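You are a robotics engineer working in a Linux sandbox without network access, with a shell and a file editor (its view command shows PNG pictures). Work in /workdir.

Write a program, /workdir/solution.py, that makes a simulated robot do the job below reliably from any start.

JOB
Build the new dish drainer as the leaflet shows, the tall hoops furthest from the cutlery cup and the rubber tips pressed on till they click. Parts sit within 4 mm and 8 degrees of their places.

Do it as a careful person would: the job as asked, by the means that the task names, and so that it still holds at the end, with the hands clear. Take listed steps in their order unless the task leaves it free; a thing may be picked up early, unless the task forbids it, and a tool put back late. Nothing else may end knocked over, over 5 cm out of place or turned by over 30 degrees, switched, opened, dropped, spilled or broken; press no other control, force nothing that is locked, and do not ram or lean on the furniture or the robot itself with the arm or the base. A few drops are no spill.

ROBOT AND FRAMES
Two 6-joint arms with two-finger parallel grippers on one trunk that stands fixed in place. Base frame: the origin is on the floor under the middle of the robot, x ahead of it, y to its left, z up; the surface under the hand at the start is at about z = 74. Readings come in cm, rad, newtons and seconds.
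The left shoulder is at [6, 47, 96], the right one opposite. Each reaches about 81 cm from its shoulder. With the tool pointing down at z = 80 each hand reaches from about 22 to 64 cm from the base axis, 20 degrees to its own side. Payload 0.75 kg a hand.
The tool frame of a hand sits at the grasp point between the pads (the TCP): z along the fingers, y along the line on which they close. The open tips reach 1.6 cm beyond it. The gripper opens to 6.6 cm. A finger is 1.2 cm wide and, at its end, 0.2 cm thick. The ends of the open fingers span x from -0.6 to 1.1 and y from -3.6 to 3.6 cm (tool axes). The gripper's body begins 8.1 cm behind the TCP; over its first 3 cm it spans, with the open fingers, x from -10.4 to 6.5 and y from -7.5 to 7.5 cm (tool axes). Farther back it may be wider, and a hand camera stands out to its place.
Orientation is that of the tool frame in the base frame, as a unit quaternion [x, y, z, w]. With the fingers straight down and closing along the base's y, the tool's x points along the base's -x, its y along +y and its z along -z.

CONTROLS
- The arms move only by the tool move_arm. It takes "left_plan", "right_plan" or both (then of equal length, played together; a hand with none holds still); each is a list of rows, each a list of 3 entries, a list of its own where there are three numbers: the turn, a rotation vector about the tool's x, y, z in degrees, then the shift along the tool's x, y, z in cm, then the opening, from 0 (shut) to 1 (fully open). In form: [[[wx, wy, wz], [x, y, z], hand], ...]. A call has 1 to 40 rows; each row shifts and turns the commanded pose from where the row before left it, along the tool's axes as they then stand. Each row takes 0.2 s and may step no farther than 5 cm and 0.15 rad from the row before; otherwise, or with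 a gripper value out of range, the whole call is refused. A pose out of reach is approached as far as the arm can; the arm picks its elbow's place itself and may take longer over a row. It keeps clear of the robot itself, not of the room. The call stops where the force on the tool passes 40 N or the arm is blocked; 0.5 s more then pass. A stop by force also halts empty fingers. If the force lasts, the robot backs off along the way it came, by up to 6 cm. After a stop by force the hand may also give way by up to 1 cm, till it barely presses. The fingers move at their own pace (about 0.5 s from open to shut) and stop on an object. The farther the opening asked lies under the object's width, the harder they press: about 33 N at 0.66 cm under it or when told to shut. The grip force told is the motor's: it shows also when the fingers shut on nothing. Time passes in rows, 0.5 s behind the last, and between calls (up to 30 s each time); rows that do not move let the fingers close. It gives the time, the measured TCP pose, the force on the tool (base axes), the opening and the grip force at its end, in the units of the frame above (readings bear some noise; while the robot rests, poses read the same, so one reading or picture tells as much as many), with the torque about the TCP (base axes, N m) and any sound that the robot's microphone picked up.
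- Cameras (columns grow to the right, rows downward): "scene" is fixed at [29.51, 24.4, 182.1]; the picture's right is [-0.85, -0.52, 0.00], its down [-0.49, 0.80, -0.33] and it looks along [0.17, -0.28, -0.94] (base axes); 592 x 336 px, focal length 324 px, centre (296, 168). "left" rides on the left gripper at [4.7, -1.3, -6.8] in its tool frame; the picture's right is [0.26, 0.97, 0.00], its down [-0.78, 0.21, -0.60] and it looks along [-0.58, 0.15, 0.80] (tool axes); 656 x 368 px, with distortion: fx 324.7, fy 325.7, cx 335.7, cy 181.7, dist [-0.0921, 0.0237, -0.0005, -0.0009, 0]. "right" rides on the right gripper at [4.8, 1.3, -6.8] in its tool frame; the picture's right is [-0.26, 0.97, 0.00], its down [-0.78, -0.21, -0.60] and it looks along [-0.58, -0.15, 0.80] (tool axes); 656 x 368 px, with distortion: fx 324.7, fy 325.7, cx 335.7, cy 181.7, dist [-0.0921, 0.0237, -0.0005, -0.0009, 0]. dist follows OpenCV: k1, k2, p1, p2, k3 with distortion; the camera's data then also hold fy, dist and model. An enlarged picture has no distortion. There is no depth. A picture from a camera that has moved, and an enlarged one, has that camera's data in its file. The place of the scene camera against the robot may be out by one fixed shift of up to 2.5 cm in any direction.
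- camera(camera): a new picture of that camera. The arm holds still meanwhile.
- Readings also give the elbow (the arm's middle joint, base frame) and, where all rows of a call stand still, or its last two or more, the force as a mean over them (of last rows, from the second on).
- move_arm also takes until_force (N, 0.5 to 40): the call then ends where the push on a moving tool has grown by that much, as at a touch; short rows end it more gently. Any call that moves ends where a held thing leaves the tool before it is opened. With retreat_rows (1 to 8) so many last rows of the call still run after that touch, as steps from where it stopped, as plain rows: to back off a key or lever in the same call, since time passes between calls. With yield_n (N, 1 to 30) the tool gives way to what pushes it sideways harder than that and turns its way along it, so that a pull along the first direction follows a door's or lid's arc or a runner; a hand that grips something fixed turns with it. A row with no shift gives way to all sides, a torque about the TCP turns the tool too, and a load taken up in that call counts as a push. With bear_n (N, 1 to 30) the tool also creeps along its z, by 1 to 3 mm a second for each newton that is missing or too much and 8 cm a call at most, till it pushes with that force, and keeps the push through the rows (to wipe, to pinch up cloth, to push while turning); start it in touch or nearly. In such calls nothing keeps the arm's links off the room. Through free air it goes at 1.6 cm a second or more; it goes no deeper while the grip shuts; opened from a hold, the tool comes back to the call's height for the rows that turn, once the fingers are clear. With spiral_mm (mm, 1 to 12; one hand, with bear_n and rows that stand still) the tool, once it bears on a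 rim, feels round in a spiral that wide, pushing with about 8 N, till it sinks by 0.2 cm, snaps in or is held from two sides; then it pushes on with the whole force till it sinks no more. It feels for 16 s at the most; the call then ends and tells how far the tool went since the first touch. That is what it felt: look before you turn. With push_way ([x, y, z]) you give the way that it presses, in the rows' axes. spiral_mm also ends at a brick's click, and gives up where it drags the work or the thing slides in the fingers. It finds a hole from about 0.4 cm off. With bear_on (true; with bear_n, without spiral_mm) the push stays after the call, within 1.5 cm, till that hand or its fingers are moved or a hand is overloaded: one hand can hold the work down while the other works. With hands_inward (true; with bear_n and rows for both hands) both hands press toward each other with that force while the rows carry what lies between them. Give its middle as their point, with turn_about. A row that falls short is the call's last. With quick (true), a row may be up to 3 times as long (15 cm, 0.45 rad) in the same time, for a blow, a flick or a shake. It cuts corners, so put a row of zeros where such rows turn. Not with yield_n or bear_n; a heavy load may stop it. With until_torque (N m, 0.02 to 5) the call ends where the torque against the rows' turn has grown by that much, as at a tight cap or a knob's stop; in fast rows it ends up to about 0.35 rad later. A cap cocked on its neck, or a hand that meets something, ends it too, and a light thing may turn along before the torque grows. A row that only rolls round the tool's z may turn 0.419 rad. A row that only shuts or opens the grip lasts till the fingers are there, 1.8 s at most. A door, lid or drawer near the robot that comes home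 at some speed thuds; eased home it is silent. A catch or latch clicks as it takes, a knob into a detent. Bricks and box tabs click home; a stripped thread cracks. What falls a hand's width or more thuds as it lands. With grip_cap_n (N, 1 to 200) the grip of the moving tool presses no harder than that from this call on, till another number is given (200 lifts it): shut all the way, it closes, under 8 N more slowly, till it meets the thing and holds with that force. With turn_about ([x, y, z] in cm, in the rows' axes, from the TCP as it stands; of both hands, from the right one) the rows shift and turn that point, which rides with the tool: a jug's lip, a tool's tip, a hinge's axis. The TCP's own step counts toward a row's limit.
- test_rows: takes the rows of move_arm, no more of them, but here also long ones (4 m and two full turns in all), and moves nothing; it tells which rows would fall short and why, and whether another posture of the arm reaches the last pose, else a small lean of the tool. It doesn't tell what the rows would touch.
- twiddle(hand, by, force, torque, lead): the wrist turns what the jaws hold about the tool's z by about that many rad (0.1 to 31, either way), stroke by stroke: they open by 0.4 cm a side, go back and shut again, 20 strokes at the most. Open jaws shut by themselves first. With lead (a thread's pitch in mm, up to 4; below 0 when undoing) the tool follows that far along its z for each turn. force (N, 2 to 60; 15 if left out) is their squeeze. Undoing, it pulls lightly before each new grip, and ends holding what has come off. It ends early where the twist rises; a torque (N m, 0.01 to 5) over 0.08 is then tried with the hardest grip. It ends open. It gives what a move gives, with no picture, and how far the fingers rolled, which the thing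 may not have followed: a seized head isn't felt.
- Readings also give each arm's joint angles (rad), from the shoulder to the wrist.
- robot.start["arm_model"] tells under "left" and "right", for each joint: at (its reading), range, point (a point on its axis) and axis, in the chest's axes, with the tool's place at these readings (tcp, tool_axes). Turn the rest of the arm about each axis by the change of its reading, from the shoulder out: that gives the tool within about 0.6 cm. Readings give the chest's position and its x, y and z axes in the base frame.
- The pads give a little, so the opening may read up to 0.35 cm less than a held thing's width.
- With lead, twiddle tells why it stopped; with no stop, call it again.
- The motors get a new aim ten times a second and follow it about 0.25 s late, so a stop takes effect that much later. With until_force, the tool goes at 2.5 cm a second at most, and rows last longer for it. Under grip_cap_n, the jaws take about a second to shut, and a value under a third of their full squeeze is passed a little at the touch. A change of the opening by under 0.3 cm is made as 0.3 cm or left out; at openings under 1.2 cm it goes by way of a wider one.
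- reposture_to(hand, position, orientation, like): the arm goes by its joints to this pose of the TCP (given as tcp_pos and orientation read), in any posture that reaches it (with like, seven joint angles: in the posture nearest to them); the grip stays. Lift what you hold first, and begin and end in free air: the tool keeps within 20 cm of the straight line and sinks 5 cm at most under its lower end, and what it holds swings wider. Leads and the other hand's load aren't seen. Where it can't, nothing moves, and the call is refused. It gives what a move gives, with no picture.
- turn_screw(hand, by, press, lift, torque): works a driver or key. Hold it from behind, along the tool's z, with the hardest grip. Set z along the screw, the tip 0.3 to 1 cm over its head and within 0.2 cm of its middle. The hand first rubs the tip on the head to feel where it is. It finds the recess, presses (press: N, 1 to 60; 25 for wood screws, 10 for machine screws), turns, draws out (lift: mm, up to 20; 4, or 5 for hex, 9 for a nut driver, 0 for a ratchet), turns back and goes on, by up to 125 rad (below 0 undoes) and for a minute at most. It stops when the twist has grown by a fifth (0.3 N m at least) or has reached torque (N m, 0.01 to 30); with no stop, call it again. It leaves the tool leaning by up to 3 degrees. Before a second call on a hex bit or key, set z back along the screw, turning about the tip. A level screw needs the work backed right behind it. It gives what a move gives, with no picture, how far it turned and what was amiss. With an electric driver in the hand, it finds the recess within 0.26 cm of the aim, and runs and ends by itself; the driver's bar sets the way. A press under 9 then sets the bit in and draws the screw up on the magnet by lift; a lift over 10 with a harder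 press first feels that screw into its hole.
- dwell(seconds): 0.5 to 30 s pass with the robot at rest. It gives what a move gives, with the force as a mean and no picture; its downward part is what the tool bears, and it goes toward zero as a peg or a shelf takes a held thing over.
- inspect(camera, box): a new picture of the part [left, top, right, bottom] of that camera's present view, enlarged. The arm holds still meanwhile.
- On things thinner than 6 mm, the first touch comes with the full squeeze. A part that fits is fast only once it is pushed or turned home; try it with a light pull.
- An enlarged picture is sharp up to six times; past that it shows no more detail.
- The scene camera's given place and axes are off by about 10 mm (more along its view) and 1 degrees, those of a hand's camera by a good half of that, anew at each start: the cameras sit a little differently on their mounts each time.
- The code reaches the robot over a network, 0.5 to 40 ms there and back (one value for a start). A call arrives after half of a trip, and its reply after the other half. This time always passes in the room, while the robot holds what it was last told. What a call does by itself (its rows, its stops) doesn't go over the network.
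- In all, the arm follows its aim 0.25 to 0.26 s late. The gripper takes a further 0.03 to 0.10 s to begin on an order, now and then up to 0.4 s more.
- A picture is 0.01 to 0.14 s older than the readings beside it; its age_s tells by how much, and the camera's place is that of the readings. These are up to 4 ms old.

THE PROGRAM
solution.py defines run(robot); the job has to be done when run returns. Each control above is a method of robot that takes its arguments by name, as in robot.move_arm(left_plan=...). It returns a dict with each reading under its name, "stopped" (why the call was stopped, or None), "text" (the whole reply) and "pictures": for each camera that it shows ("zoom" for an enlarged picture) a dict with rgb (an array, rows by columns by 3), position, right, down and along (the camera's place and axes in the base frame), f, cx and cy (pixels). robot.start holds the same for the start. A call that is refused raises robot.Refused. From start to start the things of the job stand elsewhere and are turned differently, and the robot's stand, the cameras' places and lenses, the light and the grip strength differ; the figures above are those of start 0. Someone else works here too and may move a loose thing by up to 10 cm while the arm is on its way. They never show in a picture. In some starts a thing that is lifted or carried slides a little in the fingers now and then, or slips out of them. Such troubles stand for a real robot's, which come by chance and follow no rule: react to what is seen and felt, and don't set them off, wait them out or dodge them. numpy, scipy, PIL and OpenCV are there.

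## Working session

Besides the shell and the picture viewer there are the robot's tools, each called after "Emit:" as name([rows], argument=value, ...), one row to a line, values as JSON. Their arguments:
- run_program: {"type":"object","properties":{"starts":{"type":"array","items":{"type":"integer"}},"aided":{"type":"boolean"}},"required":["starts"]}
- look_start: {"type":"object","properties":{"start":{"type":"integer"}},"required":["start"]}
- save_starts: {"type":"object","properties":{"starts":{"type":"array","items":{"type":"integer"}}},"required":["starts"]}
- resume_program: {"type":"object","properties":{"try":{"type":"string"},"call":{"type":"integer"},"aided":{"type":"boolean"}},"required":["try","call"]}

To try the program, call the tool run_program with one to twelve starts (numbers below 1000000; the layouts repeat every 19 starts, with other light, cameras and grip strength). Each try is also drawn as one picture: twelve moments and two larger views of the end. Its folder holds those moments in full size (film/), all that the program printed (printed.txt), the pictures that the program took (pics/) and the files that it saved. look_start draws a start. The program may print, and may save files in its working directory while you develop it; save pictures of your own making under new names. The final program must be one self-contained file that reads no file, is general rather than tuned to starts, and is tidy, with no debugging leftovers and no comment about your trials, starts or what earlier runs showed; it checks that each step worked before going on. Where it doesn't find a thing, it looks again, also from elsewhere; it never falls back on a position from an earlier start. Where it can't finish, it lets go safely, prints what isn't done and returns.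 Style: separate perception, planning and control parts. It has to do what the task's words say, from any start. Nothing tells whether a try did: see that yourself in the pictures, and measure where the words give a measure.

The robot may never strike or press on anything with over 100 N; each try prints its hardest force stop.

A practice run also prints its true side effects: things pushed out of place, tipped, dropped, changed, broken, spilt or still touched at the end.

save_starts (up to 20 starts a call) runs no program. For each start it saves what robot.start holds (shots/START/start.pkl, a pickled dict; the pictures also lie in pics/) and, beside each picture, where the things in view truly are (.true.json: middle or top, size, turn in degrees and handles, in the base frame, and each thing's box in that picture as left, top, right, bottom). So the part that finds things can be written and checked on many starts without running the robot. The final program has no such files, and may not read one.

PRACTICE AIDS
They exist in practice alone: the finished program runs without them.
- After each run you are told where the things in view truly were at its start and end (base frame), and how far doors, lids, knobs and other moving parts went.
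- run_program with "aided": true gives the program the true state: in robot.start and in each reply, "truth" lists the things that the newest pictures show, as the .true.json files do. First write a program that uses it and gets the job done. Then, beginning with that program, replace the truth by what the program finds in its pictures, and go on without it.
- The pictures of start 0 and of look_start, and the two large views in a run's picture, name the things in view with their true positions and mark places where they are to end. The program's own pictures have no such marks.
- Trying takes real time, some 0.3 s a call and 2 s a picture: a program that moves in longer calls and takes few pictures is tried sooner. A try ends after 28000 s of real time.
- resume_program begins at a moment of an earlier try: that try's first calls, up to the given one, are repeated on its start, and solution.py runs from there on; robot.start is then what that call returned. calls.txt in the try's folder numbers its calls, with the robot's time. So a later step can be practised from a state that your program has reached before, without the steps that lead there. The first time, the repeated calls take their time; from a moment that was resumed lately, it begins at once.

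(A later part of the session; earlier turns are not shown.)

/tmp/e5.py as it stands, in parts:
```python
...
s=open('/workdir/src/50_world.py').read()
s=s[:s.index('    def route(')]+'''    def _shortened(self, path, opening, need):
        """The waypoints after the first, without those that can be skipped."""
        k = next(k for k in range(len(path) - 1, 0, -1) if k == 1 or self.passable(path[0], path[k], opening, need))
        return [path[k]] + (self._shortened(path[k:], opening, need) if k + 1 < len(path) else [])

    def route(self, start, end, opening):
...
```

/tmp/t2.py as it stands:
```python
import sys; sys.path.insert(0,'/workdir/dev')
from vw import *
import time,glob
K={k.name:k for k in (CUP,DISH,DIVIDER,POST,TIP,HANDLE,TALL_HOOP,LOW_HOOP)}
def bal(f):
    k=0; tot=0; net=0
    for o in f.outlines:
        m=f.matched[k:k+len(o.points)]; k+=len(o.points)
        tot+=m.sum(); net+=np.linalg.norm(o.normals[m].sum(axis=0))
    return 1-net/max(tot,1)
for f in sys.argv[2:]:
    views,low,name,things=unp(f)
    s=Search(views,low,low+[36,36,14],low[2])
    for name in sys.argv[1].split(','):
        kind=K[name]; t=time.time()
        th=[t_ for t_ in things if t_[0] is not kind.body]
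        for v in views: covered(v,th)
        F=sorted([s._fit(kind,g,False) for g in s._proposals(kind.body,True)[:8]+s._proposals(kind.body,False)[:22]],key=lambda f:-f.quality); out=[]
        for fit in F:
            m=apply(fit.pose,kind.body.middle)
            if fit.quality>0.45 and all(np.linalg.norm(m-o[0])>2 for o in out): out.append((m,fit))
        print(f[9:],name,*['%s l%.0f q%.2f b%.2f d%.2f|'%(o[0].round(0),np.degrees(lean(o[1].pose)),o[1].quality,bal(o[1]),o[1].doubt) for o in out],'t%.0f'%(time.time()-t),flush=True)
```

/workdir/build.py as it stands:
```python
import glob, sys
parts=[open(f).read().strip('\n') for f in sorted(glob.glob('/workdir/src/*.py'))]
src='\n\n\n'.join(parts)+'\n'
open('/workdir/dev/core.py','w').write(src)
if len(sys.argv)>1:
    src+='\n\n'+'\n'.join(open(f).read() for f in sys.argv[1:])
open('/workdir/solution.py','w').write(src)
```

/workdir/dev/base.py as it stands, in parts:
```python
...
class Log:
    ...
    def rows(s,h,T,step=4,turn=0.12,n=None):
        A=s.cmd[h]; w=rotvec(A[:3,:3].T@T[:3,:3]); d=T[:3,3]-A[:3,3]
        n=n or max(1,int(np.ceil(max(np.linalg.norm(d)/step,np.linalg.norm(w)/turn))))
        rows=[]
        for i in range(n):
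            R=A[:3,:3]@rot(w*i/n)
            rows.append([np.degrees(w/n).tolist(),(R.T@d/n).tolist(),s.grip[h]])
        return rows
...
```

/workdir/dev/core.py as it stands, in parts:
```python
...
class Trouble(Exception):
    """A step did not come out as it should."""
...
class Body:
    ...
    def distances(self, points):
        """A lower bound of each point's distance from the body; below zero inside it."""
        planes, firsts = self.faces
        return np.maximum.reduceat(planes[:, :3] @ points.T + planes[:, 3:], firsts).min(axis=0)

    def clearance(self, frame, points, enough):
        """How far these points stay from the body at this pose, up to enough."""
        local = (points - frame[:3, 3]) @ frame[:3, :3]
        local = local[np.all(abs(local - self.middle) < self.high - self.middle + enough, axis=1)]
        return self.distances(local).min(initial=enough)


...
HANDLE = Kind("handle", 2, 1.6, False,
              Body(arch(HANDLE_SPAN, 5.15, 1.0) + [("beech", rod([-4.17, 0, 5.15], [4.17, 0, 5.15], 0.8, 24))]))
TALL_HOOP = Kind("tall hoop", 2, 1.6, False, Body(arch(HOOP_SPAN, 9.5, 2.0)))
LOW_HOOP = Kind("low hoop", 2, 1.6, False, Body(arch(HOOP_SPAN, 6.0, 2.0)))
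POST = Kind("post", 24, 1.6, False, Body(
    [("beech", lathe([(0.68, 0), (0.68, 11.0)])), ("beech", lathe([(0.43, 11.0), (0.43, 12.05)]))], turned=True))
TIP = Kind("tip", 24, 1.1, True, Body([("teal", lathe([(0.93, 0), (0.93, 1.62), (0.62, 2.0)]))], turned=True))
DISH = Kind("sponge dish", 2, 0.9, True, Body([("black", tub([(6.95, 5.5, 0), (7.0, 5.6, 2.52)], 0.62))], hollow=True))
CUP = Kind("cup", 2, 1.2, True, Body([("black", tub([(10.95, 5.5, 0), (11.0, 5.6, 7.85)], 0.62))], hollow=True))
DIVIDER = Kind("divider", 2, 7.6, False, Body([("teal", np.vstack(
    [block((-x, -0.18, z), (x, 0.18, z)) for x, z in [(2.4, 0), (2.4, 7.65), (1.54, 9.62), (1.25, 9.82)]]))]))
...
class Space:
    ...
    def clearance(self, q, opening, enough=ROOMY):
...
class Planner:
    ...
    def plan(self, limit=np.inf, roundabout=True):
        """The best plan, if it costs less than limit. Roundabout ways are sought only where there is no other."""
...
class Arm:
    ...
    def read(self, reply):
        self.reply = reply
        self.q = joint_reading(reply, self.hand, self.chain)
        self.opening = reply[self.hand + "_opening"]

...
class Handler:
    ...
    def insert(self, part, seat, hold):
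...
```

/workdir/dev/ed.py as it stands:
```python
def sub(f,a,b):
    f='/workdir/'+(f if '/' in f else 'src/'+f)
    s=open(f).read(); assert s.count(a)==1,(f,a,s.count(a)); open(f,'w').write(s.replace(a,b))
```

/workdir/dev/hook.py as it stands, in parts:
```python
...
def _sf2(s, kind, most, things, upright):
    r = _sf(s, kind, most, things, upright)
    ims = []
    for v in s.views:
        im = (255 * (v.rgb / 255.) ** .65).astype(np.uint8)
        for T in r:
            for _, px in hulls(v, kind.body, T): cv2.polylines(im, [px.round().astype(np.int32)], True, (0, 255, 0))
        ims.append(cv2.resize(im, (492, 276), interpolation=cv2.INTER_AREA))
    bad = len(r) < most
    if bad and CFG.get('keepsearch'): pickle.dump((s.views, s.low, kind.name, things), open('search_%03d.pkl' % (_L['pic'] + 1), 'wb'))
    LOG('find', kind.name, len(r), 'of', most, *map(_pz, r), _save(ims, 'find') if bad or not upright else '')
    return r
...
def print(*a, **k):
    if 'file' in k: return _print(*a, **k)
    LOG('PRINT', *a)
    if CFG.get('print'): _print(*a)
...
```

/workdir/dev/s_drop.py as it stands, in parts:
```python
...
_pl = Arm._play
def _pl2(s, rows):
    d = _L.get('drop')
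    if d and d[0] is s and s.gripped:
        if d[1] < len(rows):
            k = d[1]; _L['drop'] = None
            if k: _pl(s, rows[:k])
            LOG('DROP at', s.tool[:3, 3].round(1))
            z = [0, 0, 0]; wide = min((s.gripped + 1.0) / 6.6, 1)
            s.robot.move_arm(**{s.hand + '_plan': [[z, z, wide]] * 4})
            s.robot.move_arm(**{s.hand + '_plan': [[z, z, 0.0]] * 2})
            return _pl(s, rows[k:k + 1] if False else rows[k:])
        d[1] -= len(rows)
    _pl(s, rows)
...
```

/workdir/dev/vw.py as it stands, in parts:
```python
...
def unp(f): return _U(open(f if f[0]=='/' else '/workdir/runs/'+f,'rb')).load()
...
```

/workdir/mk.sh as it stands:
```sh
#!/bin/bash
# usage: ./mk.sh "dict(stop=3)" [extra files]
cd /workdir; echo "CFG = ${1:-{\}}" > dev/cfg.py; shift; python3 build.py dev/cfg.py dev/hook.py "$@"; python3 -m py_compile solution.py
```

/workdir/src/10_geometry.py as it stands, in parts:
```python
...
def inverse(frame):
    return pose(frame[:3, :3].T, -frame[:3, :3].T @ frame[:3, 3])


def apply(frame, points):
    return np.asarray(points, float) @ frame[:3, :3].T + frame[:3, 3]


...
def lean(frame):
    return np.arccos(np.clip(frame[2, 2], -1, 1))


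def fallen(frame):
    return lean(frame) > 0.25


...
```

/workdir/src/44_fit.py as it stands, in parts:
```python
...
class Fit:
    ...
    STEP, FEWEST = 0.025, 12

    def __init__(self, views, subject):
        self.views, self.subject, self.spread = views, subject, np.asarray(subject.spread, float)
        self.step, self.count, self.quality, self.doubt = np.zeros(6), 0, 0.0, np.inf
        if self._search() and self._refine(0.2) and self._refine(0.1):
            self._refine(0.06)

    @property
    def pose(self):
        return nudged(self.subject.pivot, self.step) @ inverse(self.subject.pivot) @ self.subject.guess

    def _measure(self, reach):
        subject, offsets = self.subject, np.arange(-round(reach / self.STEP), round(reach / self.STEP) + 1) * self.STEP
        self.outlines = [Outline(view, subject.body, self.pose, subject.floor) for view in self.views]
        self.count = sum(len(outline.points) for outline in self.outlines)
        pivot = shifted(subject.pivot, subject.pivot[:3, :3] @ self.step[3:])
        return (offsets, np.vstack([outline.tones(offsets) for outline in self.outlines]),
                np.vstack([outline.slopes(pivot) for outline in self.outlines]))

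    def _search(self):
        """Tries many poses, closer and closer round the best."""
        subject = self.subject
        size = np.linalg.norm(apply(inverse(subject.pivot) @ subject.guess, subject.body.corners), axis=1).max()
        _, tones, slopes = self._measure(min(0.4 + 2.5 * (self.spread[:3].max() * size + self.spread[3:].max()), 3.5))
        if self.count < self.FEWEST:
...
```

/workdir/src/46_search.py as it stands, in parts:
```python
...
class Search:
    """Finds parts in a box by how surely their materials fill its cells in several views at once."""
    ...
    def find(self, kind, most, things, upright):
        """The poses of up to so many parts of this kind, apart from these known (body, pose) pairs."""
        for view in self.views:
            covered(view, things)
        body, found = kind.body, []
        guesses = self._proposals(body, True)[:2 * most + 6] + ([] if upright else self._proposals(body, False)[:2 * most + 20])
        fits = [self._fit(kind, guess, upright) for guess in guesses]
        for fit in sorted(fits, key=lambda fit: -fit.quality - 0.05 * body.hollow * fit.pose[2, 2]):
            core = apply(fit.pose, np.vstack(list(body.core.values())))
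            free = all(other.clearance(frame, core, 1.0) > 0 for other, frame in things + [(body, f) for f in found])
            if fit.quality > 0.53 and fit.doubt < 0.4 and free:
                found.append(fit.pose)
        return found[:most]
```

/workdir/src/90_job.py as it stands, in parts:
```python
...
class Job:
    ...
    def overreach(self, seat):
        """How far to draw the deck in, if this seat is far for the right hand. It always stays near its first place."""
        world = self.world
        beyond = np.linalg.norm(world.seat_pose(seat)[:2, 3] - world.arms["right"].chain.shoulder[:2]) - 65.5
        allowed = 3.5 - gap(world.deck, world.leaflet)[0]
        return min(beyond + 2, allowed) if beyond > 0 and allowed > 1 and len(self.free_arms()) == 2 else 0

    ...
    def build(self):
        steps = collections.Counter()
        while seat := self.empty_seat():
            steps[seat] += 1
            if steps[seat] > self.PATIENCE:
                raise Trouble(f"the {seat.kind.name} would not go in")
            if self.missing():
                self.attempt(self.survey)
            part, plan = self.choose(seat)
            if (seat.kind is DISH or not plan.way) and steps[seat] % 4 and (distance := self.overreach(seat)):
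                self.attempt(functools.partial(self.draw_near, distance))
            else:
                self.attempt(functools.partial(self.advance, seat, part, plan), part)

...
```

View /workdir/view/t.png

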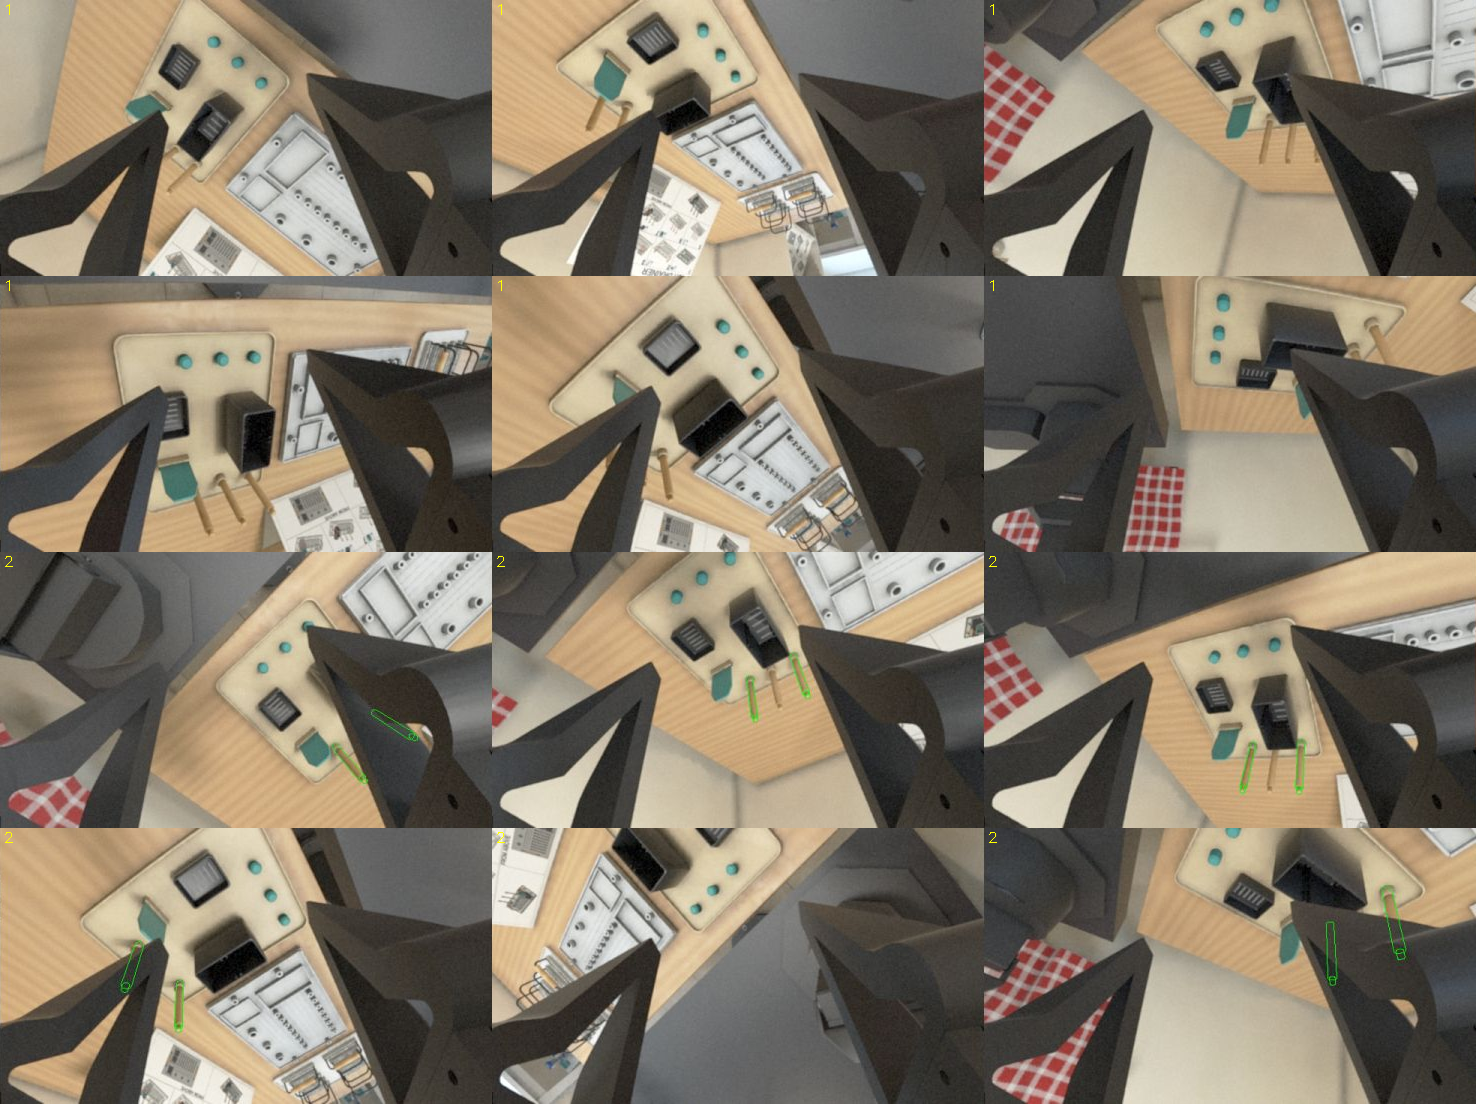

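```bash
cd /workdir && python3 - <<'EOF'
import sys,re; sys.path.insert(0,'dev')
from ed import sub
sub('44_fit.py','''    def _measure(self, reach):''','''    @property
    def merit(self):
        """The quality, marked down if the outline is met on one side only, as along the edge of some other thing."""
        if not self.quality:
            return 0.0
        met = np.split(self.matched, np.cumsum([len(outline.points) for outline in self.outlines])[:-1])
        bias = sum(np.linalg.norm(outline.normals[hits].sum(axis=0)) for outline, hits in zip(self.outlines, met))
        return self.quality * min(1, (1 - bias / self.matched.sum()) / 0.6)

    def _measure(self, reach):''')
sub('46_search.py','''key=lambda fit: -fit.quality - 0.05''','''key=lambda fit: -fit.merit - 0.05''')
sub('46_search.py','''if fit.quality > 0.53 and''','''if fit.merit > 0.53 and''')
sub('90_job.py','''            if (seat.kind is DISH or not plan.way) and steps[seat] % 4 and (distance := self.overreach(seat)):''',
'''            too_far = seat.kind is DISH or not (plan.way or fallen(part.pose))
            if too_far and steps[seat] % 4 and (distance := self.overreach(seat)):''')
sub('/workdir/dev/s_drop.py','''            return _pl(s, rows[k:k + 1] if False else rows[k:])''','''            s.read(s.robot.dwell(seconds=0.5)); s.way[:], s.aim, s.in_step = 0, s.q, False
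            raise Trouble('injected drop')''')
sub('/workdir/dev/hook.py','''    if bad and CFG.get('keepsearch')''','''    if (bad or not upright) and CFG.get('keepsearch')''')
EOF
python3 build.py >/dev/null; cd dev; sed -i 's/bal(o\[1\])/o[1].merit/' /tmp/t2.py; python3 /tmp/t2.py "cup,sponge dish,divider,tip" 037_start81/search_002.pkl 037_start80/search_017.pkl 037_start82/search_024.pkl | cut -c1-230;  python3 /tmp/t2.py "handle,tall hoop,low hoop" 037_start84/search_005.pkl  037_start84/search_016.pkl | cut -c1-330
```

```text
81/search_002.pkl cup t2
81/search_002.pkl sponge dish [ 36. -42.  76.] l4 q0.96 b0.96 d0.06| [ 35. -41.  77.] l73 q0.53 b0.53 d0.10| t2
81/search_002.pkl divider t1
81/search_002.pkl tip [ 28. -39.  75.] l3 q1.14 b1.14 d0.06| [ 29. -33.  75.] l6 q1.06 b1.06 d0.07| [ 29. -28.  75.] l9 q1.01 b1.01 d0.09| t1
80/search_017.pkl cup [ 45. -26.  78.] l1 q0.80 b0.80 d0.04| t3
80/search_017.pkl sponge dish [ 42. -38.  76.] l6 q0.88 b0.88 d0.06| t2
80/search_017.pkl divider [ 51. -38.  79.] l1 q0.77 b0.77 d0.08| t2
80/search_017.pkl tip [ 34. -35.  75.] l2 q1.07 b1.07 d0.06| [ 34. -24.  75.] l2 q1.02 b1.02 d0.07| t1
82/search_024.pkl cup [ 48. -12.  79.] l0 q0.90 b0.89 d0.05| t2
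82/search_024.pkl sponge dish [ 59. -12.  76.] l2 q0.98 b0.47 d0.09| [ 61. -12.  76.] l66 q0.47 b0.23 d0.11| t2
82/search_024.pkl divider [ 49. -24.  75.] l10 q0.45 b0.22 d0.33| t1
82/search_024.pkl tip [ 38. -24.  75.] l170 q1.10 b1.10 d0.11| [ 48. -24.  78.] l66 q0.47 b0.06 d0.12| t1
84/search_005.pkl handle [52. 21. 78.] l1 q0.92 b0.92 d0.04| t2
84/search_005.pkl tall hoop [36. 30. 79.] l0 q0.88 b0.88 d0.04| [52. 30. 79.] l0 q0.86 b0.86 d0.04| [51. 26. 76.] l90 q0.60 b0.60 d0.08| [37. 25. 78.] l91 q0.47 b0.47 d0.07| t3
84/search_005.pkl low hoop [36. 25. 78.] l0 q0.84 b0.84 d0.05| [52. 25. 78.] l0 q0.83 b0.83 d0.04| [37. 27. 79.] l91 q0.53 b0.53 d0.09| [35. 25. 76.] l94 q0.53 b0.53 d0.10| [51. 26. 76.] l88 q0.49 b0.49 d0.08| [50. 28. 78.] l3 q0.49 b0.49 d0.09| [50. 23. 80.] l93 q0.47 b0.47 d0.08| t3
84/search_016.pkl handle [49. 13. 78.] l1 q1.29 b1.29 d0.13| [52. 21. 78.] l1 q0.98 b0.98 d0.05| [51. 19. 79.] l66 q0.53 b0.53 d0.11| [52. 21. 82.] l171 q0.47 b0.47 d0.11| t3
84/search_016.pkl tall hoop [46. 35. 76.] l81 q0.94 b0.94 d0.03| [52. 39. 79.] l4 q0.91 b0.91 d0.04| [52. 30. 79.] l0 q0.90 b0.90 d0.04| [36. 30. 79.] l1 q0.88 b0.88 d0.03| [47. 34. 79.] l179 q0.60 b0.60 d0.06| [52. 28. 79.] l0 q0.55 b0.55 d0.07| [56. 34. 79.] l1 q0.52 b0.52 d0.07| [51. 32. 79.] l179 q0.49 b0.49 d0.06| t3
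84/search_016.pkl low hoop [44. 34. 76.] l82 q0.95 b0.95 d0.04| [52. 25. 78.] l1 q0.90 b0.90 d0.05| [52. 34. 78.] l4 q0.89 b0.89 d0.05| [36. 25. 78.] l0 q0.86 b0.86 d0.05| [36. 34. 78.] l2 q0.85 b0.85 d0.06| [45. 36. 76.] l92 q0.69 b0.69 d0.06| [46. 33. 76.] l86 q0.67 b0.67 d0.06| [50. 30. 81.] l88 q0.56 b0.56 d0.07| [47. 30. 78Traceback (most recent call last):
  File "<stdin>", line 18, in <module>
  File "/workdir/dev/ed.py", line 3, in sub
    s=open(f).read(); assert s.count(a)==1,(f,a,s.count(a)); open(f,'w').write(s.replace(a,b))
      ~~~~^^^
FileNotFoundError: [Errno 2] No such file or directory: '/workdir//workdir/dev/s_drop.py'
```

```bash
cd /workdir && python3 - <<'EOF'
import sys,re; sys.path.insert(0,'dev')
from ed import sub
sub('46_search.py','''        for fit in sorted(fits, key=lambda fit: -fit.merit - 0.05 * body.hollow * fit.pose[2, 2]):
            core = apply(fit.pose, np.vstack(list(body.core.values())))
            free = all(other.clearance(frame, core, 1.0) > 0 for other, frame in things + [(body, f) for f in found])
            if fit.merit > 0.53 and fit.doubt < 0.4 and free:
                found.append(fit.pose)
''','''        ratings = {fit: fit.quality * (min(fit.evenness / 0.6, 1) if kind is POST else 1) for fit in fits if fit.quality}
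        for fit in sorted(ratings, key=lambda fit: -ratings[fit] - 0.05 * body.hollow * fit.pose[2, 2]):
            core = apply(fit.pose, np.vstack(list(body.core.values())))
            taken = np.any([other.distances(apply(inverse(frame), core)) < 0
                            for other, frame in things + [(body, frame) for frame in found]], axis=0)
            if ratings[fit] > 0.53 and fit.doubt < 0.4 and taken.mean() < 0.1:
                found.append(fit.pose)
''')
sub('44_fit.py','''    def merit(self):
        """The quality, marked down if the outline is met on one side only, as along the edge of some other thing."""
        if not self.quality:
            return 0.0
''','''    def evenness(self):
        """From 0 to 1: how evenly the outline is met all round. The edge of some other thing meets one side only."""
''')
sub('44_fit.py','''return self.quality * min(1, (1 - bias / self.matched.sum()) / 0.6)''','''return 1 - bias / self.matched.sum()''')
sub('dev/s_drop.py','''            return _pl(s, rows[k:k + 1] if False else rows[k:])''','''            s.read(s.robot.dwell(seconds=0.5)); s.way[:], s.aim, s.in_step = 0, s.q, False
            raise Trouble('injected drop')''')
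sub('dev/hook.py','''    if bad and CFG.get('keepsearch')''','''    if (bad or not upright) and CFG.get('keepsearch')''')
EOF
python3 build.py >/dev/null; cd dev; cat > /tmp/t3.py <<'EOF'
import sys; sys.path.insert(0,'/workdir/dev')
from vw import *
K={k.name:k for k in (CUP,DISH,DIVIDER,POST,TIP,HANDLE,TALL_HOOP,LOW_HOOP)}
for f in sys.argv[1:]:
    views,low,name,things=unp(f)
    s=Search(views,low,low+[36,36,14],low[2])
    print(f,name,[(apply(T,K[name].body.middle).round(1),round(np.degrees(lean(T)))) for T in s.find(K[name],2,things,False)])
EOF
python3 /tmp/t3.py 037_start84/search_0{15,16,17,24}.pkl 037_start78/search_0{23,24,29,43,44,58,59}.pkl 037_start82/search_0{06,24,25}.pkl
```

```text
037_start84/search_015.pkl tall hoop []
037_start84/search_016.pkl tall hoop [(array([45.9, 34.9, 75.9]), 81), (array([51.6, 38.5, 79.5]), 90)]
037_start84/search_017.pkl tall hoop []
037_start84/search_024.pkl low hoop [(array([35.9, 14.3, 76.6]), 109)]
037_start78/search_023.pkl tall hoop [(array([31.8, 29.7, 79.8]), 89), (array([33.9, 29.6, 77.3]), 89)]
037_start78/search_024.pkl tall hoop [(array([31.9, 35.4, 75.3]), 90), (array([41.8, 42.4, 79.5]), 28)]
037_start78/search_029.pkl tall hoop [(array([48.9, 47.4, 79.3]), 0), (array([48.4, 38.8, 79.3]), 1)]
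037_start78/search_043.pkl low hoop []
037_start78/search_044.pkl low hoop [(array([35.6, 39.7, 75.3]), 93), (array([31.4, 33.5, 79.7]), 91)]
037_start78/search_058.pkl low hoop [(array([42.9, 26.9, 75.1]), 91), (array([50.8, 22.6, 77.2]), 114)]
037_start78/search_059.pkl low hoop [(array([41.7, 28.8, 75. ]), 82), (array([34.1, 28.3, 75.3]), 81)]
037_start82/search_006.pkl sponge dish [(array([ 78.6, -12.1,  78.1]), 62)]
037_start82/search_024.pkl divider []
037_start82/search_025.pkl divider [(array([ 48.4, -26. ,  74.5]), 91), (array([ 47.1, -26.1,  76.5]), 92)]
```

```bash
cd /workdir && python3 - <<'EOF'
import sys,re; sys.path.insert(0,'dev')
from ed import sub
sub('46_search.py','''if ratings[fit] > 0.53 and fit.doubt''','''if ratings[fit] > (0.72 if fallen(fit.pose) else 0.53) and fit.doubt''')
EOF
python3 build.py >/dev/null; cd dev; python3 /tmp/t3.py 037_start84/search_0{16,24}.pkl 037_start78/search_0{23,24,44,58,59}.pkl 037_start82/search_0{06,25}.pkl; cd ..; ./mk.sh "dict(keepsearch=1,keep=.45,diag=0,slow=1)"
```

```text
037_start84/search_016.pkl tall hoop [(array([45.9, 34.9, 75.9]), 81)]
037_start84/search_024.pkl low hoop []
037_start78/search_023.pkl tall hoop []
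037_start78/search_024.pkl tall hoop []
037_start78/search_044.pkl low hoop [(array([35.6, 39.7, 75.3]), 93)]
037_start78/search_058.pkl low hoop []
037_start78/search_059.pkl low hoop [(array([41.7, 28.8, 75. ]), 82)]
037_start82/search_006.pkl sponge dish []
037_start82/search_025.pkl divider [(array([ 48.4, -26. ,  74.5]), 91)]
```

Emit:
run_program(starts=[91,93,94,96,99,100,102,104])

```text
start 91: the program ran to its end; ended at 2096 s after 1120 calls; force stops 0; side effects: none; picture: runs/038_start91/film.png
truly, at the start (base frame, cm): drainer deck middle [56.6, 1.1, 75.5], turned -91.0 degrees; tall plate hoop middle [61.2, 42.0, 79.3], turned -88.0 degrees; tall plate hoop middle [46.2, 32.8, 79.3], turned -88.0 degrees; tall plate hoop middle [61.6, 33.4, 79.3], turned -88.0 degrees; tall plate hoop middle [45.8, 41.4, 79.3], turned -88.0 degrees; low saucer hoop middle [61.4, 37.7, 77.6], turned -88.0 degrees; low saucer hoop middle [46.3, 28.5, 77.6], turned -88.0 degrees; low saucer hoop middle [61.7, 29.1, 77.6], turned -88.0 degrees; low saucer hoop middle [46.0, 37.1, 77.6], turned -88.0 degrees; beech drainer handle middle [61.9, 24.8, 77.4], turned -88.0 degrees; beech drainer handle middle [46.5, 24.2, 77.4], turned -88.0 degrees; beech glass post middle [69.0, -25.2, 80.4], turned -96.0 degrees; beech glass post middle [68.4, -30.7, 80.4], turned -96.0 degrees; beech glass post middle [67.9, -36.2, 80.4], turned -96.0 degrees; black cutlery cup middle [56.6, -25.9, 78.4], turned -96.0 degrees; teal cutlery divider middle [60.8, -38.4, 79.3], turned -96.0 degrees
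truly, at the end (base frame, cm): drainer deck middle [53.9, 0.4, 75.5], turned -96.0 degrees; tall plate hoop middle [50.7, 8.1, 80.3], turned -96.0 degrees; tall plate hoop middle [51.0, 10.9, 80.3], turned -96.0 degrees; tall plate hoop middle [50.5, 5.5, 80.3], turned -96.0 degrees; tall plate hoop middle [51.2, 13.5, 80.3], turned -96.0 degrees; low saucer hoop middle [49.7, -2.3, 78.6], turned -96.0 degrees; low saucer hoop middle [50.0, 0.3, 78.6], turned -96.0 degrees; low saucer hoop middle [49.4, -4.9, 78.6], turned -96.0 degrees; low saucer hoop middle [50.2, 2.9, 78.6], turned 84.0 degrees; beech drainer handle middle [52.4, -15.5, 78.4], turned 84.0 degrees; beech drainer handle middle [55.6, 16.3, 78.4], turned -96.0 degrees; beech glass post middle [61.7, -4.3, 81.4], turned -19.0 degrees; beech glass post middle [63.2, 10.5, 81.4], turned -39.0 degrees; beech glass post middle [62.5, 3.1, 81.4], turned -18.0 degrees; black cutlery cup middle [48.3, -10.0, 79.4], turned 84.0 degrees; teal cutlery divider middle [48.3, -9.9, 80.7], turned -96.0 degrees

start 93: the program ran to its end; ended at 1992 s after 1106 calls; force stops 0; side effects: none; picture: runs/038_start93/film.png
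truly, at the start (base frame, cm): drainer deck middle [41.4, -8.7, 75.5], turned -93.0 degrees; tall plate hoop middle [49.3, 34.0, 79.3], turned -96.0 degrees; tall plate hoop middle [33.1, 27.2, 79.3], turned -96.0 degrees; tall plate hoop middle [48.4, 25.5, 79.3], turned -96.0 degrees; tall plate hoop middle [34.0, 35.7, 79.3], turned -96.0 degrees; low saucer hoop middle [48.8, 29.7, 77.6], turned -96.0 degrees; low saucer hoop middle [32.6, 22.9, 77.6], turned -96.0 degrees; low saucer hoop middle [47.9, 21.2, 77.6], turned -96.0 degrees; low saucer hoop middle [33.5, 31.5, 77.6], turned -96.0 degrees; beech drainer handle middle [47.4, 16.9, 77.4], turned -96.0 degrees; beech drainer handle middle [32.1, 18.7, 77.4], turned -96.0 degrees; beech glass post middle [51.5, -32.6, 80.4], turned -86.0 degrees; beech glass post middle [51.9, -38.1, 80.4], turned -86.0 degrees; beech glass post middle [52.2, -43.6, 80.4], turned -86.0 degrees; black cutlery cup middle [39.4, -35.4, 78.4], turned -86.0 degrees; teal cutlery divider middle [45.6, -47.0, 79.3], turned -86.0 degrees
truly, at the end (base frame, cm): drainer deck middle [41.4, -8.7, 75.5], turned -93.0 degrees; tall plate hoop middle [37.7, -3.8, 80.3], turned 87.0 degrees; tall plate hoop middle [38.0, 3.8, 80.3], turned 87.0 degrees; tall plate hoop middle [37.7, -1.4, 80.3], turned -93.0 degrees; tall plate hoop middle [37.9, 1.5, 80.3], turned -93.0 degrees; low saucer hoop middle [37.1, -14.2, 78.6], turned -93.0 degrees; low saucer hoop middle [37.5, -6.3, 78.6], turned 87.0 degrees; low saucer hoop middle [37.3, -11.5, 78.6], turned -93.0 degrees; low saucer hoop middle [37.4, -8.9, 78.6], turned 87.0 degrees; beech drainer handle middle [40.6, -24.5, 78.4], turned -93.0 degrees; beech drainer handle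 middle [42.2, 7.3, 78.4], turned -93.0 degrees; beech glass post middle [49.8, -5.6, 81.4], turned -93.0 degrees; beech glass post middle [50.1, 1.9, 81.4], turned -114.0 degrees; beech glass post middle [49.4, -13.1, 81.4], turned -1.0 degrees; black cutlery cup middle [36.3, -19.4, 79.4], turned 87.0 degrees; teal cutlery divider middle [36.3, -19.4, 80.7], turned 87.0 degrees

start 94: the program ran to its end; ended at 1808 s after 1030 calls; force stops 0; side effects: none; picture: runs/038_start94/film.png
truly, at the start (base frame, cm): drainer deck middle [42.6, 0.7, 75.5], turned -84.0 degrees; tall plate hoop middle [33.5, 33.6, 79.3], turned -91.0 degrees; tall plate hoop middle [48.8, 33.2, 79.3], turned -91.0 degrees; tall plate hoop middle [33.6, 42.2, 79.3], turned -91.0 degrees; low saucer hoop middle [48.9, 37.5, 77.6], turned -91.0 degrees; low saucer hoop middle [33.4, 29.3, 77.6], turned -91.0 degrees; low saucer hoop middle [48.8, 28.9, 77.6], turned -91.0 degrees; low saucer hoop middle [33.5, 37.9, 77.6], turned -91.0 degrees; beech drainer handle middle [48.7, 24.6, 77.4], turned -91.0 degrees; beech drainer handle middle [33.3, 25.0, 77.4], turned -91.0 degrees; beech glass post middle [52.1, -23.8, 80.4], turned -90.0 degrees; beech glass post middle [52.1, -29.3, 80.4], turned -90.0 degrees; beech glass post middle [52.1, -34.8, 80.4], turned -90.0 degrees; black cutlery cup middle [39.8, -25.8, 78.4], turned -90.0 degrees; teal cutlery divider middle [45.3, -37.8, 79.3], turned -90.0 degrees; black sponge dish middle [36.3, -37.8, 75.7], turned -90.0 degrees
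truly, at the end (base frame, cm): drainer deck middle [42.6, 0.7, 75.5], turned -84.0 degrees; tall plate hoop middle [38.1, 4.9, 80.3], turned -84.0 degrees; tall plate hoop middle [37.2, 12.7, 80.3], turned -84.0 degrees; tall plate hoop middle [37.8, 7.5, 80.3], turned -84.0 degrees; tall plate hoop middle [37.5, 10.1, 80.3], turned -84.0 degrees; low saucer hoop middle [39.2, -5.4, 78.6], turned 96.0 degrees; low saucer hoop middle [38.4, 2.3, 78.6], turned 96.0 degrees; low saucer hoop middle [38.9, -2.8, 78.6], turned -84.0 degrees; low saucer hoop middle [38.6, -0.3, 78.6], turned 96.0 degrees; beech drainer handle middle [44.3, -15.3, 78.4], turned 96.0 degrees; beech drainer handle middle [40.8, 16.6, 78.4], turned 96.0 degrees; beech glass post middle [50.4, 5.0, 81.4], turned 34.0 degrees; beech glass post middle [51.2, -2.5, 81.4], turned -177.0 degrees; beech glass post middle [49.5, 12.5, 81.4], turned -152.0 degrees; black cutlery cup middle [39.3, -10.7, 79.4], turned -84.0 degrees; teal cutlery divider middle [39.3, -10.7, 80.7], turned 96.0 degrees

start 96: the program ran to its end; ended at 2374 s after 1288 calls; force stops 0; side effects: none; picture: runs/038_start96/film.png
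truly, at the start (base frame, cm): drainer deck middle [56.7, 0.9, 75.5], turned -87.0 degrees; tall plate hoop middle [62.3, 42.8, 79.3], turned -95.0 degrees; tall plate hoop middle [46.2, 35.6, 79.3], turned -95.0 degrees; tall plate hoop middle [61.6, 34.3, 79.3], turned -95.0 degrees; tall plate hoop middle [47.0, 44.2, 79.3], turned -95.0 degrees; low saucer hoop middle [61.9, 38.6, 77.6], turned -95.0 degrees; low saucer hoop middle [45.8, 31.4, 77.6], turned -95.0 degrees; low saucer hoop middle [61.2, 30.0, 77.6], turned -95.0 degrees; low saucer hoop middle [46.6, 39.9, 77.6], turned -95.0 degrees; beech drainer handle middle [60.8, 25.7, 77.4], turned -95.0 degrees; beech drainer handle middle [45.5, 27.1, 77.4], turned -95.0 degrees; beech glass post middle [64.6, -24.5, 80.4], turned -90.0 degrees; beech glass post middle [64.6, -30.0, 80.4], turned -90.0 degrees; beech glass post middle [64.6, -35.5, 80.4], turned -90.0 degrees; black cutlery cup middle [52.3, -26.4, 78.4], turned -90.0 degrees; teal cutlery divider middle [57.7, -38.5, 79.3], turned -90.0 degrees
truly, at the end (base frame, cm): drainer deck middle [54.0, -0.4, 75.5], turned -91.0 degrees; tall plate hoop middle [50.1, 4.6, 80.3], turned -91.0 degrees; tall plate hoop middle [50.3, 12.4, 80.3], turned 89.0 degrees; tall plate hoop middle [50.2, 6.7, 80.3], turned -91.0 degrees; tall plate hoop middle [50.3, 9.6, 80.3], turned -91.0 degrees; low saucer hoop middle [49.9, -6.0, 78.6], turned -91.0 degrees; low saucer hoop middle [50.1, 1.8, 78.6], turned -91.0 degrees; low saucer hoop middle [50.0, -3.4, 78.6], turned -91.0 degrees; low saucer hoop middle [50.0, -0.8, 78.6], turned 89.0 degrees; beech drainer handle middle [53.7, -16.4, 78.4], turned 89.0 degrees; beech drainer handle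 middle [54.4, 15.7, 78.4], turned 89.0 degrees; beech glass post middle [62.1, -4.5, 81.4], turned -35.0 degrees; beech glass post middle [62.5, 10.4, 81.4], turned -68.0 degrees; beech glass post middle [62.3, 3.0, 81.4], turned -29.0 degrees; black cutlery cup middle [49.2, -11.3, 79.4], turned 89.0 degrees; teal cutlery divider middle [49.2, -11.2, 80.7], turned -91.0 degrees

start 99: the program ran to its end; ended at 2151 s after 1128 calls; force stops 0; side effects: none; picture: runs/038_start99/film.png
truly, at the start (base frame, cm): drainer deck middle [47.7, 0.1, 75.5], turned -93.0 degrees; tall plate hoop middle [51.8, 44.7, 79.3], turned -92.0 degrees; tall plate hoop middle [36.2, 36.6, 79.3], turned -92.0 degrees; tall plate hoop middle [51.6, 36.2, 79.3], turned -92.0 degrees; tall plate hoop middle [36.4, 45.2, 79.3], turned -92.0 degrees; low saucer hoop middle [51.7, 40.4, 77.6], turned -92.0 degrees; low saucer hoop middle [36.0, 32.3, 77.6], turned -92.0 degrees; low saucer hoop middle [51.4, 31.9, 77.6], turned -92.0 degrees; low saucer hoop middle [36.3, 40.9, 77.6], turned -92.0 degrees; beech drainer handle middle [51.3, 27.6, 77.4], turned -92.0 degrees; beech drainer handle middle [35.9, 28.0, 77.4], turned -92.0 degrees; beech glass post middle [57.1, -23.8, 80.4], turned -90.0 degrees; beech glass post middle [57.1, -29.3, 80.4], turned -90.0 degrees; beech glass post middle [57.1, -34.8, 80.4], turned -90.0 degrees; black cutlery cup middle [44.8, -25.8, 78.4], turned -90.0 degrees; teal cutlery divider middle [50.3, -37.8, 79.3], turned -90.0 degrees
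truly, at the end (base frame, cm): drainer deck middle [47.7, 0.1, 75.5], turned -93.0 degrees; tall plate hoop middle [44.0, 4.9, 80.3], turned 87.0 degrees; tall plate hoop middle [44.3, 12.7, 80.3], turned 87.0 degrees; tall plate hoop middle [44.1, 7.3, 80.3], turned -93.0 degrees; tall plate hoop middle [44.2, 10.2, 80.3], turned -93.0 degrees; low saucer hoop middle [43.5, -5.5, 78.6], turned -93.0 degrees; low saucer hoop middle [43.8, 2.3, 78.6], turned 87.0 degrees; low saucer hoop middle [43.6, -3.0, 78.6], turned 87.0 degrees; low saucer hoop middle [43.7, -0.3, 78.6], turned 87.0 degrees; beech drainer handle middle [47.0, -15.9, 78.4], turned 88.0 degrees; beech drainer handle middle [48.4, 16.2, 78.4], turned -93.0 degrees; beech glass post middle [42.8, 1.1, 76.9], turned -49.0 degrees; beech glass post middle [56.4, 10.6, 81.4], turned -108.0 degrees; beech glass post middle [56.1, 3.2, 81.4], turned -153.0 degrees; black cutlery cup middle [44.8, -25.8, 78.4], turned -90.0 degrees; teal cutlery divider middle [50.3, -37.8, 79.3], turned -90.0 degrees
 views else None
                                                                       ~~~~~~~^^^^^^
  File "solution.py", line 1832, in resting
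    frame, turn = part.pose, 0.04 if part.kind.turns == 2 else 1e-3
                  ^^^^^^^^^
AttributeError: 'NoneType' object has no attribute 'pose'

start 100: the program ran to its end; ended at 1657 s after 884 calls; force stops 1, the hardest at 40 N; side effects: drainer tip is still touched; picture: runs/038_start100/film.png
truly, at the start (base frame, cm): drainer deck middle [40.9, -3.0, 75.5], turned -91.0 degrees; tall plate hoop middle [50.0, 40.0, 79.3], turned -90.0 degrees; tall plate hoop middle [34.7, 31.3, 79.3], turned -90.0 degrees; tall plate hoop middle [50.1, 31.4, 79.3], turned -90.0 degrees; tall plate hoop middle [34.6, 39.9, 79.3], turned -90.0 degrees; low saucer hoop middle [50.0, 35.7, 77.6], turned -90.0 degrees; low saucer hoop middle [34.7, 27.0, 77.6], turned -90.0 degrees; low saucer hoop middle [50.1, 27.1, 77.6], turned -90.0 degrees; low saucer hoop middle [34.6, 35.6, 77.6], turned -90.0 degrees; beech drainer handle middle [50.1, 22.8, 77.4], turned -90.0 degrees; beech drainer handle middle [34.7, 22.7, 77.4], turned -90.0 degrees; beech glass post middle [52.2, -28.9, 80.4], turned -93.0 degrees; beech glass post middle [51.9, -34.4, 80.4], turned -93.0 degrees; beech glass post middle [51.7, -39.9, 80.4], turned -93.0 degrees; black cutlery cup middle [39.8, -30.3, 78.4], turned -93.0 degrees; teal cutlery divider middle [44.7, -42.6, 79.3], turned -93.0 degrees
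truly, at the end (base frame, cm): drainer deck middle [40.9, -3.0, 75.5], turned -91.0 degrees; tall plate hoop middle [37.0, 4.4, 80.3], turned -91.0 degrees; tall plate hoop middle [37.1, 7.0, 80.3], turned -91.0 degrees; tall plate hoop middle [37.0, 2.1, 80.3], turned 89.0 degrees; tall plate hoop middle [37.2, 9.4, 80.3], turned -91.0 degrees; low saucer hoop middle [36.8, -6.0, 78.6], turned 88.0 degrees; low saucer hoop middle [36.8, -3.2, 78.6], turned 89.0 degrees; low saucer hoop middle [36.7, -8.6, 78.6], turned -91.0 degrees; low saucer hoop middle [37.0, -0.8, 78.6], turned 89.0 degrees; beech drainer handle middle [40.5, -19.1, 78.4], turned 89.0 degrees; beech drainer handle middle [41.3, 13.0, 78.4], turned -91.0 degrees; beech glass post middle [49.0, -7.2, 81.4], turned -66.0 degrees; beech glass post middle [43.2, -6.8, 76.1], turned -6.0 degrees; beech glass post middle [49.2, 0.3, 81.4], turned 177.0 degrees; black cutlery cup middle [39.8, -30.3, 78.4], turned -93.0 degrees; teal cutlery divider middle [44.7, -42.5, 79.3], turned -93.0 degrees

start 102: the program ran to its end; ended at 2621 s after 1429 calls; force stops 0; side effects: none; picture: runs/038_start102/film.png
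truly, at the start (base frame, cm): drainer deck middle [52.5, 5.1, 75.5], turned -91.0 degrees; tall plate hoop middle [55.8, 50.2, 79.3], turned -88.0 degrees; tall plate hoop middle [40.8, 41.0, 79.3], turned -88.0 degrees; tall plate hoop middle [56.2, 41.6, 79.3], turned -88.0 degrees; tall plate hoop middle [40.5, 49.6, 79.3], turned -88.0 degrees; low saucer hoop middle [56.0, 45.9, 77.6], turned -88.0 degrees; low saucer hoop middle [41.0, 36.7, 77.6], turned -88.0 degrees; low saucer hoop middle [56.4, 37.3, 77.6], turned -88.0 degrees; low saucer hoop middle [40.6, 45.3, 77.6], turned -88.0 degrees; beech drainer handle middle [56.5, 33.0, 77.4], turned -88.0 degrees; beech drainer handle middle [41.1, 32.4, 77.4], turned -88.0 degrees; beech glass post middle [62.7, -19.0, 80.4], turned -92.0 degrees; beech glass post middle [62.5, -24.5, 80.4], turned -92.0 degrees; beech glass post middle [62.4, -29.9, 80.4], turned -92.0 degrees; black cutlery cup middle [50.3, -20.6, 78.4], turned -92.0 degrees; teal cutlery divider middle [55.5, -32.8, 79.3], turned -92.0 degrees
truly, at the end (base frame, cm): drainer deck middle [52.5, 5.1, 75.5], turned -91.0 degrees; tall plate hoop middle [48.7, 12.8, 80.3], turned -91.0 degrees; tall plate hoop middle [48.8, 15.4, 80.3], turned 89.0 degrees; tall plate hoop middle [48.6, 9.7, 80.3], turned -91.0 degrees; tall plate hoop middle [48.8, 17.5, 80.3], turned 89.0 degrees; low saucer hoop middle [48.5, 2.1, 78.6], turned 89.0 degrees; low saucer hoop middle [48.5, 4.7, 78.6], turned 89.0 degrees; low saucer hoop middle [48.5, -0.5, 78.6], turned -91.0 degrees; low saucer hoop middle [48.6, 7.3, 78.6], turned -91.0 degrees; beech drainer handle middle [52.3, -10.7, 78.4], turned 89.0 degrees; beech drainer handle middle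 [52.8, 21.1, 78.4], turned 89.0 degrees; beech glass post middle [61.0, 15.9, 81.4], turned 40.0 degrees; beech glass post middle [60.7, 1.0, 81.4], turned -2.0 degrees; beech glass post middle [60.8, 8.5, 81.4], turned -54.0 degrees; black cutlery cup middle [50.3, -20.6, 78.4], turned -92.0 degrees; teal cutlery divider middle [55.5, -32.8, 79.3], turned -92.0 degrees

start 104: the program ran to its end; ended at 2316 s after 1225 calls; force stops 0; side effects: none; picture: runs/038_start104/film.png
truly, at the start (base frame, cm): drainer deck middle [53.5, -14.5, 75.5], turned -87.0 degrees; tall plate hoop middle [59.5, 28.4, 79.3], turned -91.0 degrees; tall plate hoop middle [43.9, 20.2, 79.3], turned -91.0 degrees; tall plate hoop middle [59.3, 19.8, 79.3], turned -91.0 degrees; tall plate hoop middle [44.1, 28.8, 79.3], turned -91.0 degrees; low saucer hoop middle [59.4, 24.1, 77.6], turned -91.0 degrees; low saucer hoop middle [43.8, 15.9, 77.6], turned -91.0 degrees; low saucer hoop middle [59.2, 15.5, 77.6], turned -91.0 degrees; low saucer hoop middle [44.0, 24.5, 77.6], turned -91.0 degrees; beech drainer handle middle [59.1, 11.2, 77.4], turned -91.0 degrees; beech drainer handle middle [43.7, 11.6, 77.4], turned -91.0 degrees; beech glass post middle [62.1, -38.8, 80.4], turned -90.0 degrees; beech glass post middle [62.1, -44.3, 80.4], turned -90.0 degrees; beech glass post middle [62.1, -49.8, 80.4], turned -90.0 degrees; black cutlery cup middle [49.8, -40.8, 78.4], turned -90.0 degrees; teal cutlery divider middle [55.3, -52.8, 79.3], turned -90.0 degrees
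truly, at the end (base frame, cm): drainer deck middle [53.5, -14.5, 75.5], turned -86.0 degrees; tall plate hoop middle [49.3, -10.1, 80.3], turned 94.0 degrees; tall plate hoop middle [48.7, -2.1, 80.3], turned 94.0 degrees; tall plate hoop middle [48.9, -4.9, 80.3], turned -86.0 degrees; tall plate hoop middle [49.1, -7.3, 80.3], turned 94.0 degrees; low saucer hoop middle [49.9, -20.3, 78.6], turned 94.0 degrees; low saucer hoop middle [49.4, -12.7, 78.6], turned -86.0 degrees; low saucer hoop middle [49.7, -17.9, 78.6], turned 94.0 degrees; low saucer hoop middle [49.5, -15.3, 78.6], turned 93.0 degrees; beech drainer handle middle [54.5, -30.5, 78.4], turned 93.0 degrees; beech drainer handle middle [52.6, 1.4, 78.4], turned -86.0 degrees; beech glass post middle [61.0, -3.1, 81.4], turned 2.0 degrees; beech glass post middle [62.0, -18.0, 81.4], turned -71.0 degrees; beech glass post middle [61.5, -10.5, 81.4], turned -50.0 degrees; black cutlery cup middle [49.7, -25.8, 79.4], turned 94.0 degrees; teal cutlery divider middle [49.7, -25.8, 80.7], turned 94.0 degrees
```

```bash
cd /workdir; for n in 91 93 94 96 99 100 102 104; do echo "== $n"; grep -E "PRINT" runs/038_start$n/log.txt | cut -c1-150 | sed 's/PRINT Looking again, as//' | awk '{k=$0; gsub(/[-0-9.]+/,"",k); c[k]++; if(c[k]<=3) print}' | head -14; done
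```

```text
== 91
1118 2092  PRINT The drainer is built.
== 93
 100  231   the right arm stopped: out of reach.
 329  616   the tall hoop did not go in.
1104 1988  PRINT The drainer is built.
== 94
 464  842   the low hoop did not go in.
1028 1803  PRINT The drainer is built.
== 96
 207  448   the handle did not go in.
 236  491   the handle did not go in.
 387  779   the tall hoop did not go in.
 923 1706   the fingers did not close on the tip.
 932 1718   the tip is not where it was.
1286 2368  PRINT The drainer is built.
== 99
 683 1234   the post did not go in.
 867 1572   the right arm cannot go straight there.
 918 1667   the tip did not go in.
 936 1703   the right arm cannot go straight there.
 996 1810   the tip did not go in.
1004 1824   no way was found to bring the tip to its place.
1028 1880   the post is not where it was.
== 100
 749 1373   the tip did not go in.
 786 1434   the tip did not go in.
 791 1453   the right arm stopped: out of reach.
 799 1465   the right arm stopped: stopped in row 6 (right hand): the force on the tool passed its limit at 40 N (the readings 
 804 1475   the right arm stopped: out of reach.
 809 1485   the right arm stopped: out of reach.
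 876 1630  PRINT Gave up: the tip would not go in. Not put in: tip (2), sponge dish (1), cup (1), divider (1)
== 102
 811 1483   the tip did not go in.
 840 1538   the tip did not go in.
 877 1596   the tip did not go in.
 879 1599  PRINT The post does not sit right.
 884 1611   no way was found to bring the tip to its place.
1007 1821   the tip did not go in.
1052 1881   the tip did not go in.
1098 1975   the tip did not go in.
1190 2167   the left arm cannot go straight there.
1272 2323   no way was found to bring the tip to its place.
1423 2608   no way was found to bring the tip to its place.
1427 2615  PRINT Gave up: the tip would not go in. Not put in: tip (3), sponge dish (1), cup (1), divider (1)
== 104
 233  471   the tall hoop has slid in the fingers.
1223 2311  PRINT The drainer is built.
```

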